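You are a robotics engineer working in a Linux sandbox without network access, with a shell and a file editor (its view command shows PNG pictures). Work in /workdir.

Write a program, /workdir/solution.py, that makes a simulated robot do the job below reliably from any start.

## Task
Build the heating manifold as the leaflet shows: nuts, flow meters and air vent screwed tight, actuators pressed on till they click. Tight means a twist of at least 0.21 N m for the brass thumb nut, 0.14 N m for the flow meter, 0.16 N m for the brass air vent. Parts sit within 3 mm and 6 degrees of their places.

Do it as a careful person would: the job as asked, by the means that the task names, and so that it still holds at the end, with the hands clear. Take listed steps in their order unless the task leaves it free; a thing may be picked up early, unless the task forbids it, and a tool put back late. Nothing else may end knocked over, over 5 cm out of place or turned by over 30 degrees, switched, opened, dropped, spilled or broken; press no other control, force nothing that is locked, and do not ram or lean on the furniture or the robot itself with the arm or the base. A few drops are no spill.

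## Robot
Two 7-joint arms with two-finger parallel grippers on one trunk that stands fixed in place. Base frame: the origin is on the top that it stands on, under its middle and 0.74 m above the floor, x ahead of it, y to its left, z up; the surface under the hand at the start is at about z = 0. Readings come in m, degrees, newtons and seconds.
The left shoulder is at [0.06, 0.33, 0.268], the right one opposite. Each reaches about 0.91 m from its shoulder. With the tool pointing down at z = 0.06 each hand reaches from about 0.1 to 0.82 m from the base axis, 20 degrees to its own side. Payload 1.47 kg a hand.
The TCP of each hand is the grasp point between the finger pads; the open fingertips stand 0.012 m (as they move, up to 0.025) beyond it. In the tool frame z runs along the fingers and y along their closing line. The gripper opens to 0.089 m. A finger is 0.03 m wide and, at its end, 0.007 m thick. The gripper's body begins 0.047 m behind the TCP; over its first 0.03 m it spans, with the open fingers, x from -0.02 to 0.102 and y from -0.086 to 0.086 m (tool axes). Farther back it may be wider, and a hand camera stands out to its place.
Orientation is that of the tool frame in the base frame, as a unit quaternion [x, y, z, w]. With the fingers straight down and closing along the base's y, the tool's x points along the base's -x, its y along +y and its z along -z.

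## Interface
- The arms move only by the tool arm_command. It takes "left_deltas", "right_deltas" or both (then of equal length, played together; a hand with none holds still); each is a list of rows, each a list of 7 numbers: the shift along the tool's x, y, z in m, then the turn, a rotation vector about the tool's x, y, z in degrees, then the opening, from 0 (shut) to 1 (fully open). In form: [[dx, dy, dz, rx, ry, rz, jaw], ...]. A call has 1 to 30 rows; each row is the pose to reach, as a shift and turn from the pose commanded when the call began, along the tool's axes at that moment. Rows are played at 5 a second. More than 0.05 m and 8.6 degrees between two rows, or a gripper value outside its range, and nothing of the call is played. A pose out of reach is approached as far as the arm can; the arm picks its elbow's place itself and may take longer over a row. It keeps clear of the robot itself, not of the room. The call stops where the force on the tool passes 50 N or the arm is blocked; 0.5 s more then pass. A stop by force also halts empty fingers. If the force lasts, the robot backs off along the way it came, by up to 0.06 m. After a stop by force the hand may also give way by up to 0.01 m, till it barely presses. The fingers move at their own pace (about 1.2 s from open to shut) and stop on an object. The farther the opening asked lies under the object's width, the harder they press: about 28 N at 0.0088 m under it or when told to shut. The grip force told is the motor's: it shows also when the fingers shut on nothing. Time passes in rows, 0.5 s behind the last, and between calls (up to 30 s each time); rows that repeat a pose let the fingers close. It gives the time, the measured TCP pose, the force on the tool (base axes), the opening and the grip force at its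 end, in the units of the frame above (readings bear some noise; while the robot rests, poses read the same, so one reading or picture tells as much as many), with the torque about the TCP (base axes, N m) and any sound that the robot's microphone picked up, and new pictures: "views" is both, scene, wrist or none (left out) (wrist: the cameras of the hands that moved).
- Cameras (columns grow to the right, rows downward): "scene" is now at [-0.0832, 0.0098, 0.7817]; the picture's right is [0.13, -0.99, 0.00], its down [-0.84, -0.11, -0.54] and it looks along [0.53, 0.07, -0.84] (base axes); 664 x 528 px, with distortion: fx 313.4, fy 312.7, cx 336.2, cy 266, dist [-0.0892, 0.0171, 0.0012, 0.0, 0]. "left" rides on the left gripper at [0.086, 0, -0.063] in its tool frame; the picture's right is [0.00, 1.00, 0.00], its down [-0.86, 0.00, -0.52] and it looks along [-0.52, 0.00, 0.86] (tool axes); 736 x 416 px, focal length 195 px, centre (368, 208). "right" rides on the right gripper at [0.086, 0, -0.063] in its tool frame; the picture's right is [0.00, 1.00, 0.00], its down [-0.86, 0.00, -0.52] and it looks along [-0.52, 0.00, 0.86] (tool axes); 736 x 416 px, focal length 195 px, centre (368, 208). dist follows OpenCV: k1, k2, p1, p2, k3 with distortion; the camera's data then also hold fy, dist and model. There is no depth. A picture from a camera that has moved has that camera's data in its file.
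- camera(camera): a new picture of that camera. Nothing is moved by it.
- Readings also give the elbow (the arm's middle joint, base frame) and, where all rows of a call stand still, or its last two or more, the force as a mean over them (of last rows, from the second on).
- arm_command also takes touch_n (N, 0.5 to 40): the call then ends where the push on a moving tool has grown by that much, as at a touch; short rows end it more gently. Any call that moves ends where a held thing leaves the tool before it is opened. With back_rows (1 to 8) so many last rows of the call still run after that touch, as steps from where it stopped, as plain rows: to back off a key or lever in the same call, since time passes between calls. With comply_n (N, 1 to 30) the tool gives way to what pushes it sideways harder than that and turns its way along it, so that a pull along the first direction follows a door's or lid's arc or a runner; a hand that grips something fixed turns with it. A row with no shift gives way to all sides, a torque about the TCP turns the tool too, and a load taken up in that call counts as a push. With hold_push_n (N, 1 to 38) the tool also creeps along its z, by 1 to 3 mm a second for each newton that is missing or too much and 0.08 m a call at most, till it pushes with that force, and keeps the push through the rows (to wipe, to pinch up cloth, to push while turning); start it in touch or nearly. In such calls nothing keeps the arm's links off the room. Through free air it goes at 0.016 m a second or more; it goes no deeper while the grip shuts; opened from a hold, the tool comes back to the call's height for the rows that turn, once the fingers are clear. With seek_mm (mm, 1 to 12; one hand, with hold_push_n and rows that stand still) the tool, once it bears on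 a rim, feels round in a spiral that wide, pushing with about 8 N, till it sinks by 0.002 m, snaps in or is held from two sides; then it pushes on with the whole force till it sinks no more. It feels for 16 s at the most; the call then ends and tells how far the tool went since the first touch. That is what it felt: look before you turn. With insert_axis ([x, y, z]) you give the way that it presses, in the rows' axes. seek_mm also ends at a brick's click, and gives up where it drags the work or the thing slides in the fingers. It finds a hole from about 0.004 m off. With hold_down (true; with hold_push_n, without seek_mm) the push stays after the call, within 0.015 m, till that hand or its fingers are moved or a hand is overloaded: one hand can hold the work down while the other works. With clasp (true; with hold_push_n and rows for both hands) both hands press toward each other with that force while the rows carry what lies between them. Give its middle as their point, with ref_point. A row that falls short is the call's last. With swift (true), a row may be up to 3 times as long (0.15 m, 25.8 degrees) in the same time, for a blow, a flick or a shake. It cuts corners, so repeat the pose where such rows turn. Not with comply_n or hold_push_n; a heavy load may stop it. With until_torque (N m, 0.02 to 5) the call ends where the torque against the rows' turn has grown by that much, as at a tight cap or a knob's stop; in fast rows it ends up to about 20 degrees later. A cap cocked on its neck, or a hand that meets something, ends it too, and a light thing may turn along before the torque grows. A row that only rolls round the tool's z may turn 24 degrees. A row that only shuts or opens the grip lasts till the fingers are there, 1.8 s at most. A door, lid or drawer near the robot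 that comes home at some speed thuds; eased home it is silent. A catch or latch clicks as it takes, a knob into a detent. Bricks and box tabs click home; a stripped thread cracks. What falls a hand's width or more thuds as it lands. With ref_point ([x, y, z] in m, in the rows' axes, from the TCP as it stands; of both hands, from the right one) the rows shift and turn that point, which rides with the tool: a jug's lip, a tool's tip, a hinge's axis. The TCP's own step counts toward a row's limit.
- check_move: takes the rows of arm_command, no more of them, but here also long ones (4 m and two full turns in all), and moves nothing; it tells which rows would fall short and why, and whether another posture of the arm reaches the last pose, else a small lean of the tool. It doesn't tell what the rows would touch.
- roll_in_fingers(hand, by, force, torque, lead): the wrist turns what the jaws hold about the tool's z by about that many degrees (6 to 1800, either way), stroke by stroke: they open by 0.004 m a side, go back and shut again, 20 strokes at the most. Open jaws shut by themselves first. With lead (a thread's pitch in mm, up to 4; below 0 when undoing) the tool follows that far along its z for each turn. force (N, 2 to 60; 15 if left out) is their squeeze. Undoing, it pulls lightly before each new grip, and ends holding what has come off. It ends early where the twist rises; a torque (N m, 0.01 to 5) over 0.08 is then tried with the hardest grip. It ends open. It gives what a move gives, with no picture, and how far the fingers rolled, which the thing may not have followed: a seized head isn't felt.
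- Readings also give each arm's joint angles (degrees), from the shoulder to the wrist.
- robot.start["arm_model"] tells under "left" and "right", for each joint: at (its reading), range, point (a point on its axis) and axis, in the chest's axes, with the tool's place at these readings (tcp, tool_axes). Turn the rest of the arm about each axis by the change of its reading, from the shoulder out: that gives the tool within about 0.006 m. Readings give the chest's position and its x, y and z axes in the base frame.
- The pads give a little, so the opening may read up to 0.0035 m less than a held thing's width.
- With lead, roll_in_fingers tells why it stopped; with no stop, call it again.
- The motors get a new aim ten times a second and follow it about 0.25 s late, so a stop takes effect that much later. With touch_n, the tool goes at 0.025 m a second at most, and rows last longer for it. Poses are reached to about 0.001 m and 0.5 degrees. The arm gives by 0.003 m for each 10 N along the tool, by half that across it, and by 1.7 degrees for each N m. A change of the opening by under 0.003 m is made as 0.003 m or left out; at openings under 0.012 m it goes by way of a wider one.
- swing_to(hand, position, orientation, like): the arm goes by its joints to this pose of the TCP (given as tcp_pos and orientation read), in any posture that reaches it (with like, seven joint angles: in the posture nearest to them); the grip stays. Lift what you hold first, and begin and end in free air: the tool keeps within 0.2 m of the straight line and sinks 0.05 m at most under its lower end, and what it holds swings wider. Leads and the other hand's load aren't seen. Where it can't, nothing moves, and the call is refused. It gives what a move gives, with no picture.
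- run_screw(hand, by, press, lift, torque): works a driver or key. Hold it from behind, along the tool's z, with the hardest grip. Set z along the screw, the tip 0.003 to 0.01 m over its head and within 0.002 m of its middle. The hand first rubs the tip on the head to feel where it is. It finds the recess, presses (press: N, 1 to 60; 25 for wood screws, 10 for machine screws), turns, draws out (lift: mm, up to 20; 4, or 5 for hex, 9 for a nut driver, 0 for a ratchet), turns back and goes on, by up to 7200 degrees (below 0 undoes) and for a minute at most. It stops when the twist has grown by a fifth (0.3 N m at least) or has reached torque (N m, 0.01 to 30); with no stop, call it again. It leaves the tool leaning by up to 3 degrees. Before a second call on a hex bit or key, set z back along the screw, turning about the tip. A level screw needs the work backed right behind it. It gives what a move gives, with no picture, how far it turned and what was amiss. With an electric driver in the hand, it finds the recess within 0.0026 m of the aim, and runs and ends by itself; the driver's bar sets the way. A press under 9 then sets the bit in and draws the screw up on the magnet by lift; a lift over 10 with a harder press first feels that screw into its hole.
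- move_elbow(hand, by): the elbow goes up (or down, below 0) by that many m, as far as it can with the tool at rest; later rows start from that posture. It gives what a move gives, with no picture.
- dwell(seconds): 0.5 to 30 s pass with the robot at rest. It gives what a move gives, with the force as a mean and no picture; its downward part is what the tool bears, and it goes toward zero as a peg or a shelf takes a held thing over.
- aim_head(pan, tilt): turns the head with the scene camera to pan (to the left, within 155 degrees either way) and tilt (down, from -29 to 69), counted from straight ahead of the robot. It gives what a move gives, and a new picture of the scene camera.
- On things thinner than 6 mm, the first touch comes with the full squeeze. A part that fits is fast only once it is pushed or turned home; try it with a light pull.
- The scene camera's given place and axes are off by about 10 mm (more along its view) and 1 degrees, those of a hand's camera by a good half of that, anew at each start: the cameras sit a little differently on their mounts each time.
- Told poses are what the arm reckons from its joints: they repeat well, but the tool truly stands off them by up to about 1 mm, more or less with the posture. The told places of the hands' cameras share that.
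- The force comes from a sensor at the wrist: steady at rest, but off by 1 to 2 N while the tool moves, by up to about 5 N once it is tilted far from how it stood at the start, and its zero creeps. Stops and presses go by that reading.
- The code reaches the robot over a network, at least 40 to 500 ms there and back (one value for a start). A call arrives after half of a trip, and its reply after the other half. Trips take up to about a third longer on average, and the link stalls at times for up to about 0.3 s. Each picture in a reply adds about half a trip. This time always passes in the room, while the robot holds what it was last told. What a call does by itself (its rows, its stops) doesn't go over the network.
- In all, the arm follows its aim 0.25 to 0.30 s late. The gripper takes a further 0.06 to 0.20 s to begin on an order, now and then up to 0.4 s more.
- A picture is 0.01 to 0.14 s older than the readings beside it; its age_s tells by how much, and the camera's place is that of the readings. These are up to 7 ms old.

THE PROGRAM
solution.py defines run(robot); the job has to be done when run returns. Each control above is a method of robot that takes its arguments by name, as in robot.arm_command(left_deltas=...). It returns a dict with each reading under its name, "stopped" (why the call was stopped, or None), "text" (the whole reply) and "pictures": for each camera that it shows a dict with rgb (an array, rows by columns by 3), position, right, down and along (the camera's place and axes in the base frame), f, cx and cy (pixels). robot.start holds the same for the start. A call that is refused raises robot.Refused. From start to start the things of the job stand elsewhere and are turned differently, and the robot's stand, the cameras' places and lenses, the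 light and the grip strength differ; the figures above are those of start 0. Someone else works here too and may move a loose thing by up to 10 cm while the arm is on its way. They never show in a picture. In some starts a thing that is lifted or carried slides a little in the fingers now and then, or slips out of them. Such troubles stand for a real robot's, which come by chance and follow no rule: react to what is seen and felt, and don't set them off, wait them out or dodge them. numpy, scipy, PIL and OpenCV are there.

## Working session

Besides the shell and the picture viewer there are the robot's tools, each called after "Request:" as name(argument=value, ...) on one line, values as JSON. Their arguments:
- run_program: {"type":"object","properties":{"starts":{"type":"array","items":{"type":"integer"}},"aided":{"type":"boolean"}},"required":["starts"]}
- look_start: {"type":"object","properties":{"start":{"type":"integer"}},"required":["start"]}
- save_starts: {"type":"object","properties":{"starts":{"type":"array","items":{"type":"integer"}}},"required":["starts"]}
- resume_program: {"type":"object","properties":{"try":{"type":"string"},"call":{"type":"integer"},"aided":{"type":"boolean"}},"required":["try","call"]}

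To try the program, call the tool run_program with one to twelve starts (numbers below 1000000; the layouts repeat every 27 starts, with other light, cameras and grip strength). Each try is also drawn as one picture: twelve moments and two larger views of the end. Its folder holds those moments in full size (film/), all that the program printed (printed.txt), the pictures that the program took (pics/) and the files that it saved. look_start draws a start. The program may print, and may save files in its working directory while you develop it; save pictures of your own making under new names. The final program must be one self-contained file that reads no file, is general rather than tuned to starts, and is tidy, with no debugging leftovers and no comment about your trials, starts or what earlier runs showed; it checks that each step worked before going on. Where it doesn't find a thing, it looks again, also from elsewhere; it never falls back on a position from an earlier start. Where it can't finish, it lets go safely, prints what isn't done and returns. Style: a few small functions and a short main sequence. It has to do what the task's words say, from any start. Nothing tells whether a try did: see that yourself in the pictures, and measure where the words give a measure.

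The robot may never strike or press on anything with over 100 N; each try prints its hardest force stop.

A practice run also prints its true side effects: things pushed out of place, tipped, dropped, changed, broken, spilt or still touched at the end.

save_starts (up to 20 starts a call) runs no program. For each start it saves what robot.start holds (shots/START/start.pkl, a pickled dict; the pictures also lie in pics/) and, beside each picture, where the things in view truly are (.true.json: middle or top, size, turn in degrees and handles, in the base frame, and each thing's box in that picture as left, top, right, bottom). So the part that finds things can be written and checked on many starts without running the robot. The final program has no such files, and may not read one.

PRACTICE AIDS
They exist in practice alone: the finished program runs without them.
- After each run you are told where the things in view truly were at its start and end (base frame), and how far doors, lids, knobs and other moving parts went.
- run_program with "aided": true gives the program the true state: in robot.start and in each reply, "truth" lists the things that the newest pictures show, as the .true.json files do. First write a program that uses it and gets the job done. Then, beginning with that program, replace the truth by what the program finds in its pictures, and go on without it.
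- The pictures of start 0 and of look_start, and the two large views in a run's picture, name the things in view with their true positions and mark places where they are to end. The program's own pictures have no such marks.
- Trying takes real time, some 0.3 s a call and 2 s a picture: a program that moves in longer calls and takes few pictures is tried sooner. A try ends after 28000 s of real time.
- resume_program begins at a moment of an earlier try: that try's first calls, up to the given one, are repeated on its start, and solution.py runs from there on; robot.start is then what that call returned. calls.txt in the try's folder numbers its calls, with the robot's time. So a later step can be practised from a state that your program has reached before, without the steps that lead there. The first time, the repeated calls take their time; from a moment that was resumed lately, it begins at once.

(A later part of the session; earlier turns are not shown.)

```bash
cd /workdir; ls; ls dev tmp | head -150; wc -l dev/p*.py
```

```text
dev
dev_ctx3a
dev_ctx4a
dev_ctx5a
dev_ctx5b
dev_ctx6a
dev_ctx7a
dev_ctx8a
pics
runs
shots
solution.py
start0
tmp
dev:
__pycache__
ba.py
base.py
build.py
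data.py
ds.py
ev.py
geo.py
harness.py
p0_head.py
p1_shapes.py
p2_see.py
p3_arm.py
p4_plan.py
p5_work.py
p6_job.py
rec.py
sheet.py
up.py
view.py

tmp:
a.png
bar1.py
bench.py
cal.pkl
cal1.py
cal2.py
cal3.py
cal4.py
cal5.py
cal_0.pkl
cal_1.pkl
cal_10.pkl
cal_11.pkl
cal_12.pkl
cal_13.pkl
cal_14.pkl
cal_15.pkl
cal_16.pkl
cal_17.pkl
cal_18.pkl
cal_19.pkl
cal_2.pkl
cal_20.pkl
cal_21.pkl
cal_22.pkl
cal_23.pkl
cal_24.pkl
cal_25.pkl
cal_26.pkl
cal_3.pkl
cal_4.pkl
cal_5.pkl
cal_6.pkl
cal_7.pkl
cal_8.pkl
cal_9.pkl
cl.py
close.pkl
close.py
close2.pkl
col.py
cover.py
dry.out
dry.py
dry.txt
e1.py
e2.py
e8a.py
e8b.py
edit.py
ev1.py
ex1.py
ex2.py
f_009_start3.txt
f_009_start6.txt
fin.py
find1.py
find2.py
found_0.pkl
found_009_start15.pkl
found_009_start3.pkl
found_009_start5.pkl
found_009_start6.pkl
found_1.pkl
found_10.pkl
found_11.pkl
found_12.pkl
found_13.pkl
found_14.pkl
found_15.pkl
found_16.pkl
found_17.pkl
found_18.pkl
found_19.pkl
found_2.pkl
found_20.pkl
found_21.pkl
found_22.pkl
found_23.pkl
found_24.pkl
found_25.pkl
found_26.pkl
found_3.pkl
found_4.pkl
found_5.pkl
found_6.pkl
found_7.pkl
found_8.pkl
found_9.pkl
gather.py
insp1.pkl
insp1.py
insp2.py
insp3.py
keep.pkl
keep.py
keep2.py
lift1.py
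look1.py
m13.png
m23.png
mk.py
moved.py
o1.txt
oldout.py
plan1.py
plan2.py
plan3.py
pp.py
probe.py
probe2.py
reach.py
shapefit.py
show.png
show.py
slide.pkl
slide1.py
slide2.py
slide3.pkl
slide3.py
slide4.py
strap1.py
strap2.py
top1.py
top2.py
top3.py
top4.py
   86 dev/p0_head.py
  282 dev/p1_shapes.py
  421 dev/p2_see.py
  262 dev/p3_arm.py
  349 dev/p4_plan.py
  279 dev/p5_work.py
  196 dev/p6_job.py
 1875 total
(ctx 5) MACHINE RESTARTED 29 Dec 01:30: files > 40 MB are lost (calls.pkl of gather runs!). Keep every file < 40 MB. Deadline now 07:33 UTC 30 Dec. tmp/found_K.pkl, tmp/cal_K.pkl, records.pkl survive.
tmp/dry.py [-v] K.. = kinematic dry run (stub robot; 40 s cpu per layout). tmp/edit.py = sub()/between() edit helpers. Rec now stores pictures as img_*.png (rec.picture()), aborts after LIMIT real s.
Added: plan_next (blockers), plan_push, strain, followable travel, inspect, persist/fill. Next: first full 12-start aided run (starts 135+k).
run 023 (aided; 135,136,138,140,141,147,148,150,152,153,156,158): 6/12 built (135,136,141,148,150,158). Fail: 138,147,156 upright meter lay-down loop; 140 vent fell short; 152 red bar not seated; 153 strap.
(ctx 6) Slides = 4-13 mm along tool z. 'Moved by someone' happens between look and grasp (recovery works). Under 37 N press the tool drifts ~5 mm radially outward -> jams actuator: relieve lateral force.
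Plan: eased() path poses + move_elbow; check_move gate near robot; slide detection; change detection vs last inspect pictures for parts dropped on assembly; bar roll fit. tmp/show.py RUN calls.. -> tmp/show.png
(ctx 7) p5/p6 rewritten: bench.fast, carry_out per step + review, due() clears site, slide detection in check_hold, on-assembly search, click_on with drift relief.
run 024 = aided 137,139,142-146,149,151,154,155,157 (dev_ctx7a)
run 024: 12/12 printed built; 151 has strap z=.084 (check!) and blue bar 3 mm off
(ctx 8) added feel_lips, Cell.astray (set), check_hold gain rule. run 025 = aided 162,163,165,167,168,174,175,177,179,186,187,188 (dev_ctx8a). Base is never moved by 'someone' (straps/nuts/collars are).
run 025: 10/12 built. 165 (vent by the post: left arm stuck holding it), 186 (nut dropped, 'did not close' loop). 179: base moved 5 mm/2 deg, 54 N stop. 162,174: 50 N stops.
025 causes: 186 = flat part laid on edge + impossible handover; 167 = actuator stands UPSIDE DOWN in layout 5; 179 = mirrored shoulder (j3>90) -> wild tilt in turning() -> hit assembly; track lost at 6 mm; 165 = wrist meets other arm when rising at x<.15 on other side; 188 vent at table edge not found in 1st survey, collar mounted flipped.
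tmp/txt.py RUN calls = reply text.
```

```bash
cd /workdir; cat dev/p0_head.py dev/p1_shapes.py
```

```text
"""Builds the heating manifold of the leaflet with two arms, guided by the hand cameras."""
import collections
import contextlib
import copy
import functools
import heapq
import itertools

import cv2
import numpy as np
from scipy.spatial import cKDTree
from scipy.spatial.transform import Rotation

MM = 0.001
X, Y, Z = np.eye(3)
FULL_OPEN = 0.0888


class Trouble(Exception):
    """A step did not work out; whoever catches this looks again and tries anew."""


# ---------------------------------------------------------------- poses

def unit(v):
    return v / (np.linalg.norm(v, axis=-1, keepdims=True) + 1e-12)


def spin(axis, degrees):
    return cv2.Rodrigues(unit(np.asarray(axis, float)) * np.radians(degrees))[0]


def rotvec(R):
    return Rotation.from_matrix(R).as_rotvec()


def angle(a, b):
    return np.degrees(np.arccos(np.clip(unit(a) @ unit(b), -1, 1)))


def turn_onto(a, b):
    """The shortest turn that takes direction a to direction b."""
    axis = np.cross(a, b)
    if np.linalg.norm(axis) < 1e-9:
        axis = np.cross(a, X if abs(unit(a)[0]) < 0.9 else Y)
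    return spin(axis, angle(a, b))


class Pose:
    def __init__(self, p=(0, 0, 0), R=np.eye(3)):
        self.p, self.R = np.array(p, float), np.array(R, float)

    def __matmul__(self, other):
        return Pose(self.p + self.R @ other.p, self.R @ other.R)

    def __call__(self, points):
        return np.asarray(points) @ self.R.T + self.p

    def inv(self):
        return Pose(-self.R.T @ self.p, self.R.T)

    def local(self, points):
        return (np.asarray(points) - self.p) @ self.R

    def shifted(self, by):
        return Pose(self.p + by, self.R)

    def nudged(self, step):
        """Shifted by step[:3] and turned by the rotation vector step[3:], both in its own axes."""
        return self @ Pose(step[:3], cv2.Rodrigues(np.array(step[3:], float))[0])

    def back(self, by):
        return self.shifted(-by * self.axis)

    def step_to(self, other):
        return np.r_[self.local(other.p), rotvec(self.R.T @ other.R)]

    @property
    def axis(self):
        return self.R[:, 2]


def pointing_down(heading, lean=0.0):
    """Tool axes. At heading 0 the camera is on the robot's side; a lean above 0 lowers the camera."""
    return spin(Z, heading) @ spin(Y, -lean).T @ np.diag([-1.0, 1.0, -1.0])


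# ---------------------------------------------------------------- shapes (given in mm, kept in m)

class Round:
    """A piece turned about an upright axis; `bore` hollows it and `taper` is its radius at the top."""

    def __init__(self, look, bottom, top, radius, taper=None, bore=0.0, x=0.0, y=0.0):
        self.look, self.centre = look, np.array([x, y, 0]) * MM
        self.bottom, self.top, self.bore = bottom * MM, top * MM, bore * MM
        self.radii = np.array([radius, taper or radius]) * MM
        self.flat = top - bottom < 0.5

    def circle(self, radius, z, spacing):
        count = max(8, int(2 * np.pi * radius / spacing))
        a = np.arange(count) * 2 * np.pi / count
        out = np.stack([np.cos(a), np.sin(a), 0 * a], 1)
        return self.centre + out * radius + Z * z, out

    def creases(self, spacing):
        rims = [(self.radii[1], self.top)] + [(self.radii[0], self.bottom)] * (not self.flat)
        rims += [(self.bore, z) for _, z in rims if self.bore]
        return [(p, np.cross(Z, out)) for p, out in (self.circle(r, z, spacing) for r, z in rims)]

    def limbs(self, eye, spacing):
        if self.top - self.bottom < 4 * MM:
            return []
        count = max(2, int((self.top - self.bottom) / spacing))
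        share = (np.arange(count)[:, None] + 0.5) / count
        dx, dy = (eye - self.centre)[:2]
        half = np.arccos(min(1.0, self.radii[0] / (np.hypot(dx, dy) + 1e-9)))
        found = []
        for a in np.arctan2(dy, dx) + np.array([half, -half]):
            low, high = (np.array([r * np.cos(a), r * np.sin(a), z]) for r, z in zip(self.radii, (self.bottom, self.top)))
            found.append((self.centre + low + share * (high - low), np.tile(unit(high - low), (count, 1))))
        return found

    def skin(self, spacing):
        found = []
        count = int(np.ceil((self.top - self.bottom) / spacing)) * (not self.flat)
        for share in (np.arange(count) + 0.5) / max(count, 1):
            radius = self.radii @ [1 - share, share]
            p, out = self.circle(radius, self.bottom + share * (self.top - self.bottom), spacing)
            found.append((p, out, 2 * np.pi * radius * (self.top - self.bottom) / count / len(p)))
        for outer, z, way in [(self.radii[1], self.top, Z), (self.radii[0], self.bottom, -Z)][:2 - self.flat]:
            count = int(np.ceil((outer - self.bore) / spacing))
            for radius in self.bore + (np.arange(count) + 0.5) / count * (outer - self.bore):
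                p, out = self.circle(radius, z, spacing)
                found.append((p, 0 * out + way, 2 * np.pi * radius * (outer - self.bore) / count / len(p)))
        return found

    def span(self, start, way, radius):
        s = start[:, :2] - self.centre[:2]
        a, b = (way[:, :2] ** 2).sum(1) + 1e-18, (s * way[:, :2]).sum(1)
        root = np.sqrt(np.maximum(b * b - a * ((s * s).sum(1) - radius ** 2), 0))
        return (-b - root) / a, (-b + root) / a

    def cuts(self, start, way, slack):
        """Which of the segments from start to start + way pass through this piece."""
        if self.flat:
            return np.zeros(len(start), bool)
        enter, leave = self.span(start, way, self.radii.min() - slack)
        t = (np.array([[self.bottom + slack], [self.top - slack]]) - start[:, 2]) / (way[:, 2] + 1e-12)
        enter, leave = np.maximum(np.maximum(enter, t.min(0)), 0), np.minimum(np.minimum(leave, t.max(0)), 1)
        if not self.bore:
            return enter < leave
        inner = self.span(start, way, self.bore + slack)
        return (enter < leave) & ((enter < inner[0]) | (leave > inner[1]))

    def distance(self, points):
        out = np.linalg.norm((points - self.centre)[..., :2], axis=-1) - self.radii.max()
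        over = np.abs(points[..., 2] - (self.top + self.bottom) / 2) - (self.top - self.bottom) / 2
        return np.hypot(np.maximum(out, 0), np.maximum(over, 0)) + np.minimum(np.maximum(out, over), 0)


class Block:
    """A box; one without thickness is a printed patch. Only sharp ones are fitted by their edges."""

    def __init__(self, look, xs, ys, zs, sharp=True):
        self.look, self.sharp = look, sharp
        self.low, self.high = np.sort([xs, ys, zs], axis=1).T * MM
        self.size = self.high - self.low

    def grid(self, axes, spacing):
        """Points spread along the given axes, at both ends of the others."""
        ticks = []
        for k in range(3):
            count = max(1, int(round(self.size[k] / spacing)))
            spread = self.low[k] + (np.arange(count) + 0.5) / count * self.size[k]
            ticks.append(spread if k in axes else np.unique([self.low[k], self.high[k]]))
        return np.stack(np.meshgrid(*ticks), -1).reshape(-1, 3)

    def creases(self, spacing):
        lines = [(self.grid([k], spacing), k) for k in range(3) if self.size[k] > 2.5 * MM and self.sharp]
        return [(p, 0 * p + np.eye(3)[k]) for p, k in lines]

    def limbs(self, eye, spacing):
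        return []

    def skin(self, spacing):
        found = []
        for k in range(3):
            across = [j for j in range(3) if j != k]
            if self.size[across].min() > 0:
                p = self.grid(across, spacing)
                side = np.sign(p[:, [k]] - (self.low + self.high)[k] / 2) if self.size[k] else np.sign(p[:, [k]])
                found.append((p, side * np.eye(3)[k], self.size[across].prod() * (1 + bool(self.size[k])) / len(p)))
        return found

    def cuts(self, start, way, slack):
        if self.size.min() <= 2 * slack:
            return np.zeros(len(start), bool)
        t = (np.array([self.low + slack, self.high - slack])[:, None] - start) / (way + 1e-12)
        return np.maximum(t.min(0).max(1), 0) < np.minimum(t.max(0).min(1), 1)

    def distance(self, points):
        out = np.abs(points - (self.low + self.high) / 2) - self.size / 2
        return np.linalg.norm(np.maximum(out, 0), axis=-1) + np.minimum(out.max(-1), 0)


class Shape:
    """Pieces in one frame; a later piece covers the skin of an earlier one."""

    def __init__(self, *pieces, spacing=3.0):
        self.pieces, self.spacing = pieces, spacing * MM
        self.creases = [line for piece in pieces for line in piece.creases(self.spacing)]
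        points, normals, areas, looks = [], [], [], []
        for k, piece in enumerate(pieces):
            for p, n, area in piece.skin(1.4 * self.spacing):
                bare = np.ones(len(p), bool)
                for j, other in enumerate(pieces):
                    if j != k:
                        bare &= other.distance(p + n * 0.3 * MM * (j < k)) > 0.1 * MM * (j > k)
                points.append(p[bare])
                normals.append(n[bare])
                areas += [area] * bare.sum()
                looks += [piece.look] * bare.sum()
        self.points, self.normals = np.vstack(points), np.vstack(normals)
        self.areas, self.looks = np.array(areas), np.array(looks)
        self.corners = np.vstack([self.points] + [p for p, _ in self.creases])
        self.middle = (self.corners.min(0) + self.corners.max(0)) / 2
        self.reach = np.linalg.norm(self.corners - self.middle, axis=1).max()

    def hides(self, points, eye, slack=0.3 * MM):
        return np.any([piece.cuts(points, eye - points, slack) for piece in self.pieces if piece.look != "clear"], 0)

    def distance(self, points):
        return np.min([piece.distance(points) for piece in self.pieces], 0)

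    def upper_side(self, pose):
        """The skin that shows from above in this pose: its points, their shares of it, and their looks."""
        shares = self.areas * (self.normals @ pose.R[2])
        shown = (shares > 0.3 * self.areas) & ~self.hides(self.points, pose.local(Z))
        return pose(self.points[shown]), shares[shown] / shares[shown].sum(), self.looks[shown]

    def outline(self, eye):
        """Points and directions of the edges that show from the eye."""
        lines = self.creases + [line for piece in self.pieces for line in piece.limbs(eye, self.spacing)]
        points, tangents = (np.vstack(part) for part in zip(*lines))
        shown = ~self.hides(points, eye)
        return points[shown], tangents[shown]


def bar_shape(colour):
    """Along x lies the bar, with the thermometer well at +x; z points up from its axis."""
    pieces = [Block("steel", (-142, 142), (-16, 16), (-12, 12)), Block("steel", (-142, 142), (-12, 12), (-16, 16)),
              Block("steel", (-142, 142), (-14.3, 14.3), (-14.3, 14.3), sharp=False),
              Round("brass", 16, 37, 9, bore=4, x=WELL), Round("brass", 16, 19, 14, x=VENT_PORT)]
    pieces.append(Round("brass", 19, 28, 6.5, x=VENT_PORT) if colour == "red" else Round("brass", 19, 25, 9, x=VENT_PORT))
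    for x in PORTS:
        pieces += [Round("brass", -38, -16, 10, x=x), Round("brass", 16, 19, 14, x=x)]
        pieces.append(Round("brass", 19, 31, 8, x=x) if colour == "red" else Round("brass", 19, 31, 12.5, x=x))
    for s in (-1, 1):
        pieces += [Block("brass", (142 * s, 155 * s), (-14, 14), (-12, 12), sharp=False),
                   Block(colour, (-70, 70), (16 * s, 16 * s), (-6, 6)),
                   Block(colour, (105 * s, 109 * s), (-13, 13), (16.3, 16.3))]
        pieces += [Block(colour, (105 * s, 109 * s), (y, y), (-12, 12)) for y in (-16.3, 16.3)]
    return Shape(*pieces, spacing=5)


def base_shape():
    """The origin is the middle of the plate's top."""
    pieces = [Block("plate", (-85, 85), (-150, 150), (-6, 0))]
    for s, colour in ((1, "red"), (-1, "blue")):
        pieces += [Block(colour, (69 * s, 81 * s), (-70, 70), (0.2, 0.2)), Block(colour, (7 * s, 21 * s), (-25, 25), (0.2, 0.2)),
                   Block("steel", (-71, 71), (78 * s, 98 * s), (0, 31), sharp=False), Round("steel", 31, 90, 3, y=STUD * s)]
        pieces += [Block("steel", (x, x + 6), (78 * s, 98 * s), (31, 50), sharp=False) for x in (-67.5, -28.5, 22.5, 61.5)]
    return Shape(*pieces, spacing=5)


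def thermometer_shape(colour):
    return Shape(Round("steel", 0, 21, 3.5), Round(colour, 21, 31, 18), Round("white", 31, 31, 15.2))


def fingertip(opening):
    """How far the fingertips stand beyond the TCP: they swing on 55 mm links."""
    return np.sqrt(0.055 ** 2 - (opening / 2 - 0.009) ** 2) - 0.030


@functools.cache
def hand_shape(width, opening):
    """The hand with its camera, and the room that its fingers sweep between the two openings."""
    tip, inner, outer = fingertip(width) / MM, width / 2 / MM, opening / 2 / MM
    pieces = [Block("white", (-34, 34), (-54, 54), (-100, -47)), Round("white", -240, -100, 45)]
    for s in (-1, 1):
        pieces += [Block("black", (-half, half), (s * inner, s * (outer + thick)), (tip - far, tip - near))
                   for half, thick, near, far in ((15, 7, 0, 14), (15, 12, 14, 42), (16, 22, 42, 56), (12, 36, 56, 66), (12, 50, 66, 85))]
    return Shape(*pieces, Block("clear", (34, 102), (-30, 30), (-90, -47)), spacing=6)


def fixtures_shape():
    """What is fixed to the bench around the base: rests for the bars, pegs for the thermometers, and a label."""
    rests = [Block("wood", (x - 8, x + 8), (y - 28, y + 28), (-6, 20)) for x in (-88, 88) for y in (244, 334)]
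    pegs = [Round("wood", -6, 20, 11, x=70, y=y) for y in (-292, -362)]
    return Shape(*rests, *pegs, Block("white", (265, 305), (-410, -245), (-7, -5)))


PORTS, WELL, VENT_PORT, STUD, BAR_OFFSET = (-50, 0, 50), 127, -127, 88, 45
MAT_TOP, PLATE_TOP = 0.009, 0.015
SHAPES = {
    "base": base_shape(),
    "stripes": Shape(*(piece for piece in base_shape().pieces if piece.look in ("red", "blue"))),
    "fixtures": fixtures_shape(),
    "leaflet": Shape(Block("white", (0, 150), (-214, 214), (-10, 305)), spacing=8),
    "robot": Shape(Round("black", 0, 400, 32), Round("black", 0, 12, 55), *(Round("white", 0, top, radius, x=60, y=y)
                   for y in (-330, 330) for top, radius in ((12, 66), (330, 50))),
                   *(Block("white", (-40, 20), (y - 30, y + 30), (0, 70)) for y in (-330, 330)), spacing=8),
    "red bar": bar_shape("red"),
    "blue bar": bar_shape("blue"),
    "strap": Shape(Block("steel", (-66, 66), (-10, 10), (0, 10)), Block("steel", (-66, -62), (-10, 10), (-5, 0), False),
                   Block("steel", (62, 66), (-10, 10), (-5, 0), False), Round("black", 10, 10, 4)),
    "nut": Shape(Round("brass", 0, 5.5, 7), Round("brass", 5.5, 14, 14), Round("black", 14, 14, 2.5)),
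    "meter": Shape(Round("brass", 0, 15, 12.5), Round("black", 15, 27, 9.5), Round("clear", 27, 62, 7)),
    "collar": Shape(Round("red", 0, 13, 15.3, bore=9.8)),
    "vent": Shape(Round("brass", 0, 14, 11.5), Round("brass", 14, 47, 15), Round("black", 47, 56, 4.2)),
    "actuator": Shape(Round("grey", 0, 8.2, 17.8, bore=12.5), Round("white", 8.2, 31, 21), Round("grey", 7.5, 8.2, 12.5),
                      Round("grey", 31, 34.2, 21), Round("white", 34.2, 45.5, 21), Round("white", 45.5, 50, 21, 17), Round("blue", 50, 51, 9.2)),
    "red thermometer": thermometer_shape("red"),
    "blue thermometer": thermometer_shape("blue"),
}

PARTS = {"red bar": 1, "blue bar": 1, "strap": 2, "nut": 2, "meter": 3, "collar": 3, "vent": 1, "actuator": 3,
         "red thermometer": 1, "blue thermometer": 1}
BARS = ("red bar", "blue bar")
ROUND = set(PARTS) - {*BARS, "strap"}
RINGS = ("nut", "collar")

# The ways in which a thing can rest, each with the headings that look different.
UPRIGHT, UPSIDE_DOWN, AROUND, LEANING = (np.eye(3), [0]), (spin(Y, 180), [0]), range(0, 360, 20), 35
RESTS = {"base": [UPRIGHT], "strap": [(np.eye(3), range(0, 180, 6))],
         "nut": [UPRIGHT, (spin(Y, LEANING), AROUND[::2])], "collar": [UPRIGHT, (spin(Y, LEANING), AROUND[::2])],
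         "meter": [UPRIGHT, (spin(Y, 97), AROUND)], "vent": [UPRIGHT, (spin(Y, 90), AROUND)],
         "actuator": [UPRIGHT, UPSIDE_DOWN, (spin(Y, 90), AROUND)]}
for colour in ("red", "blue"):
    RESTS[colour + " bar"] = [(spin(X, roll), range(0, 360, 5)) for roll in (0, 90, -90)]
    RESTS[colour + " thermometer"] = [UPRIGHT, (spin(Y, 53), AROUND[::2]), UPSIDE_DOWN]

# Further ways in which a part may lie once it has gone astray. A strap on its back is not looked for: only touch tells it from an upright one.
ON_EDGE = (spin(Y, 90), AROUND[::2])
TUMBLED = {"nut": [UPSIDE_DOWN, ON_EDGE], "collar": [ON_EDGE],
           "red thermometer": [ON_EDGE], "blue thermometer": [ON_EDGE], "strap": [(spin(X, 90), range(0, 360, 6)), (spin(X, 180), [])]}


# ---------------------------------------------------------------- the leaflet

Seat = collections.namedtuple("Seat", "kind support x y z turn", defaults=[0])
LEAFLET = [
    [Seat("red bar", "base", 45, 0, 46, -90), Seat("blue bar", "base", -45, 0, 46, -90)],
    [Seat("strap", "base", 0, y, 62.5) for y in (STUD, -STUD)],
    [Seat("nut", "base", 0, y, 72.5) for y in (STUD, -STUD)],
    [Seat("meter", "red bar", x, 0, 20) for x in PORTS],
    [Seat("collar", "red bar", x, 0, 34.5) for x in PORTS],
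    [Seat("vent", "red bar", VENT_PORT, 0, 20)],
    [Seat("actuator", "blue bar", x, 0, 20) for x in PORTS],
    [Seat(colour + " thermometer", colour + " bar", WELL, 0, 18) for colour in ("red", "blue")],
]

# How a part goes on: the heights (mm) over its final place at which it meets the rim of its seat and at which it
# rests once it has slid on; for a thread, the pitch (mm) and the twist (N m) that counts as tight.
Joint = collections.namedtuple("Joint", "rim rest pitch tight", defaults=[0, 0, 0])
JOINTS = {"red bar": Joint(20), "blue bar": Joint(20), "strap": Joint(25.5), "nut": Joint(15.5, 5.5, 1.0, 0.21),
          "meter": Joint(10, 5, 1.5, 0.14), "collar": Joint(48), "vent": Joint(10, 5, 1.5, 0.16), "actuator": Joint(10, 2),
          "red thermometer": Joint(19), "blue thermometer": Joint(19)}
```

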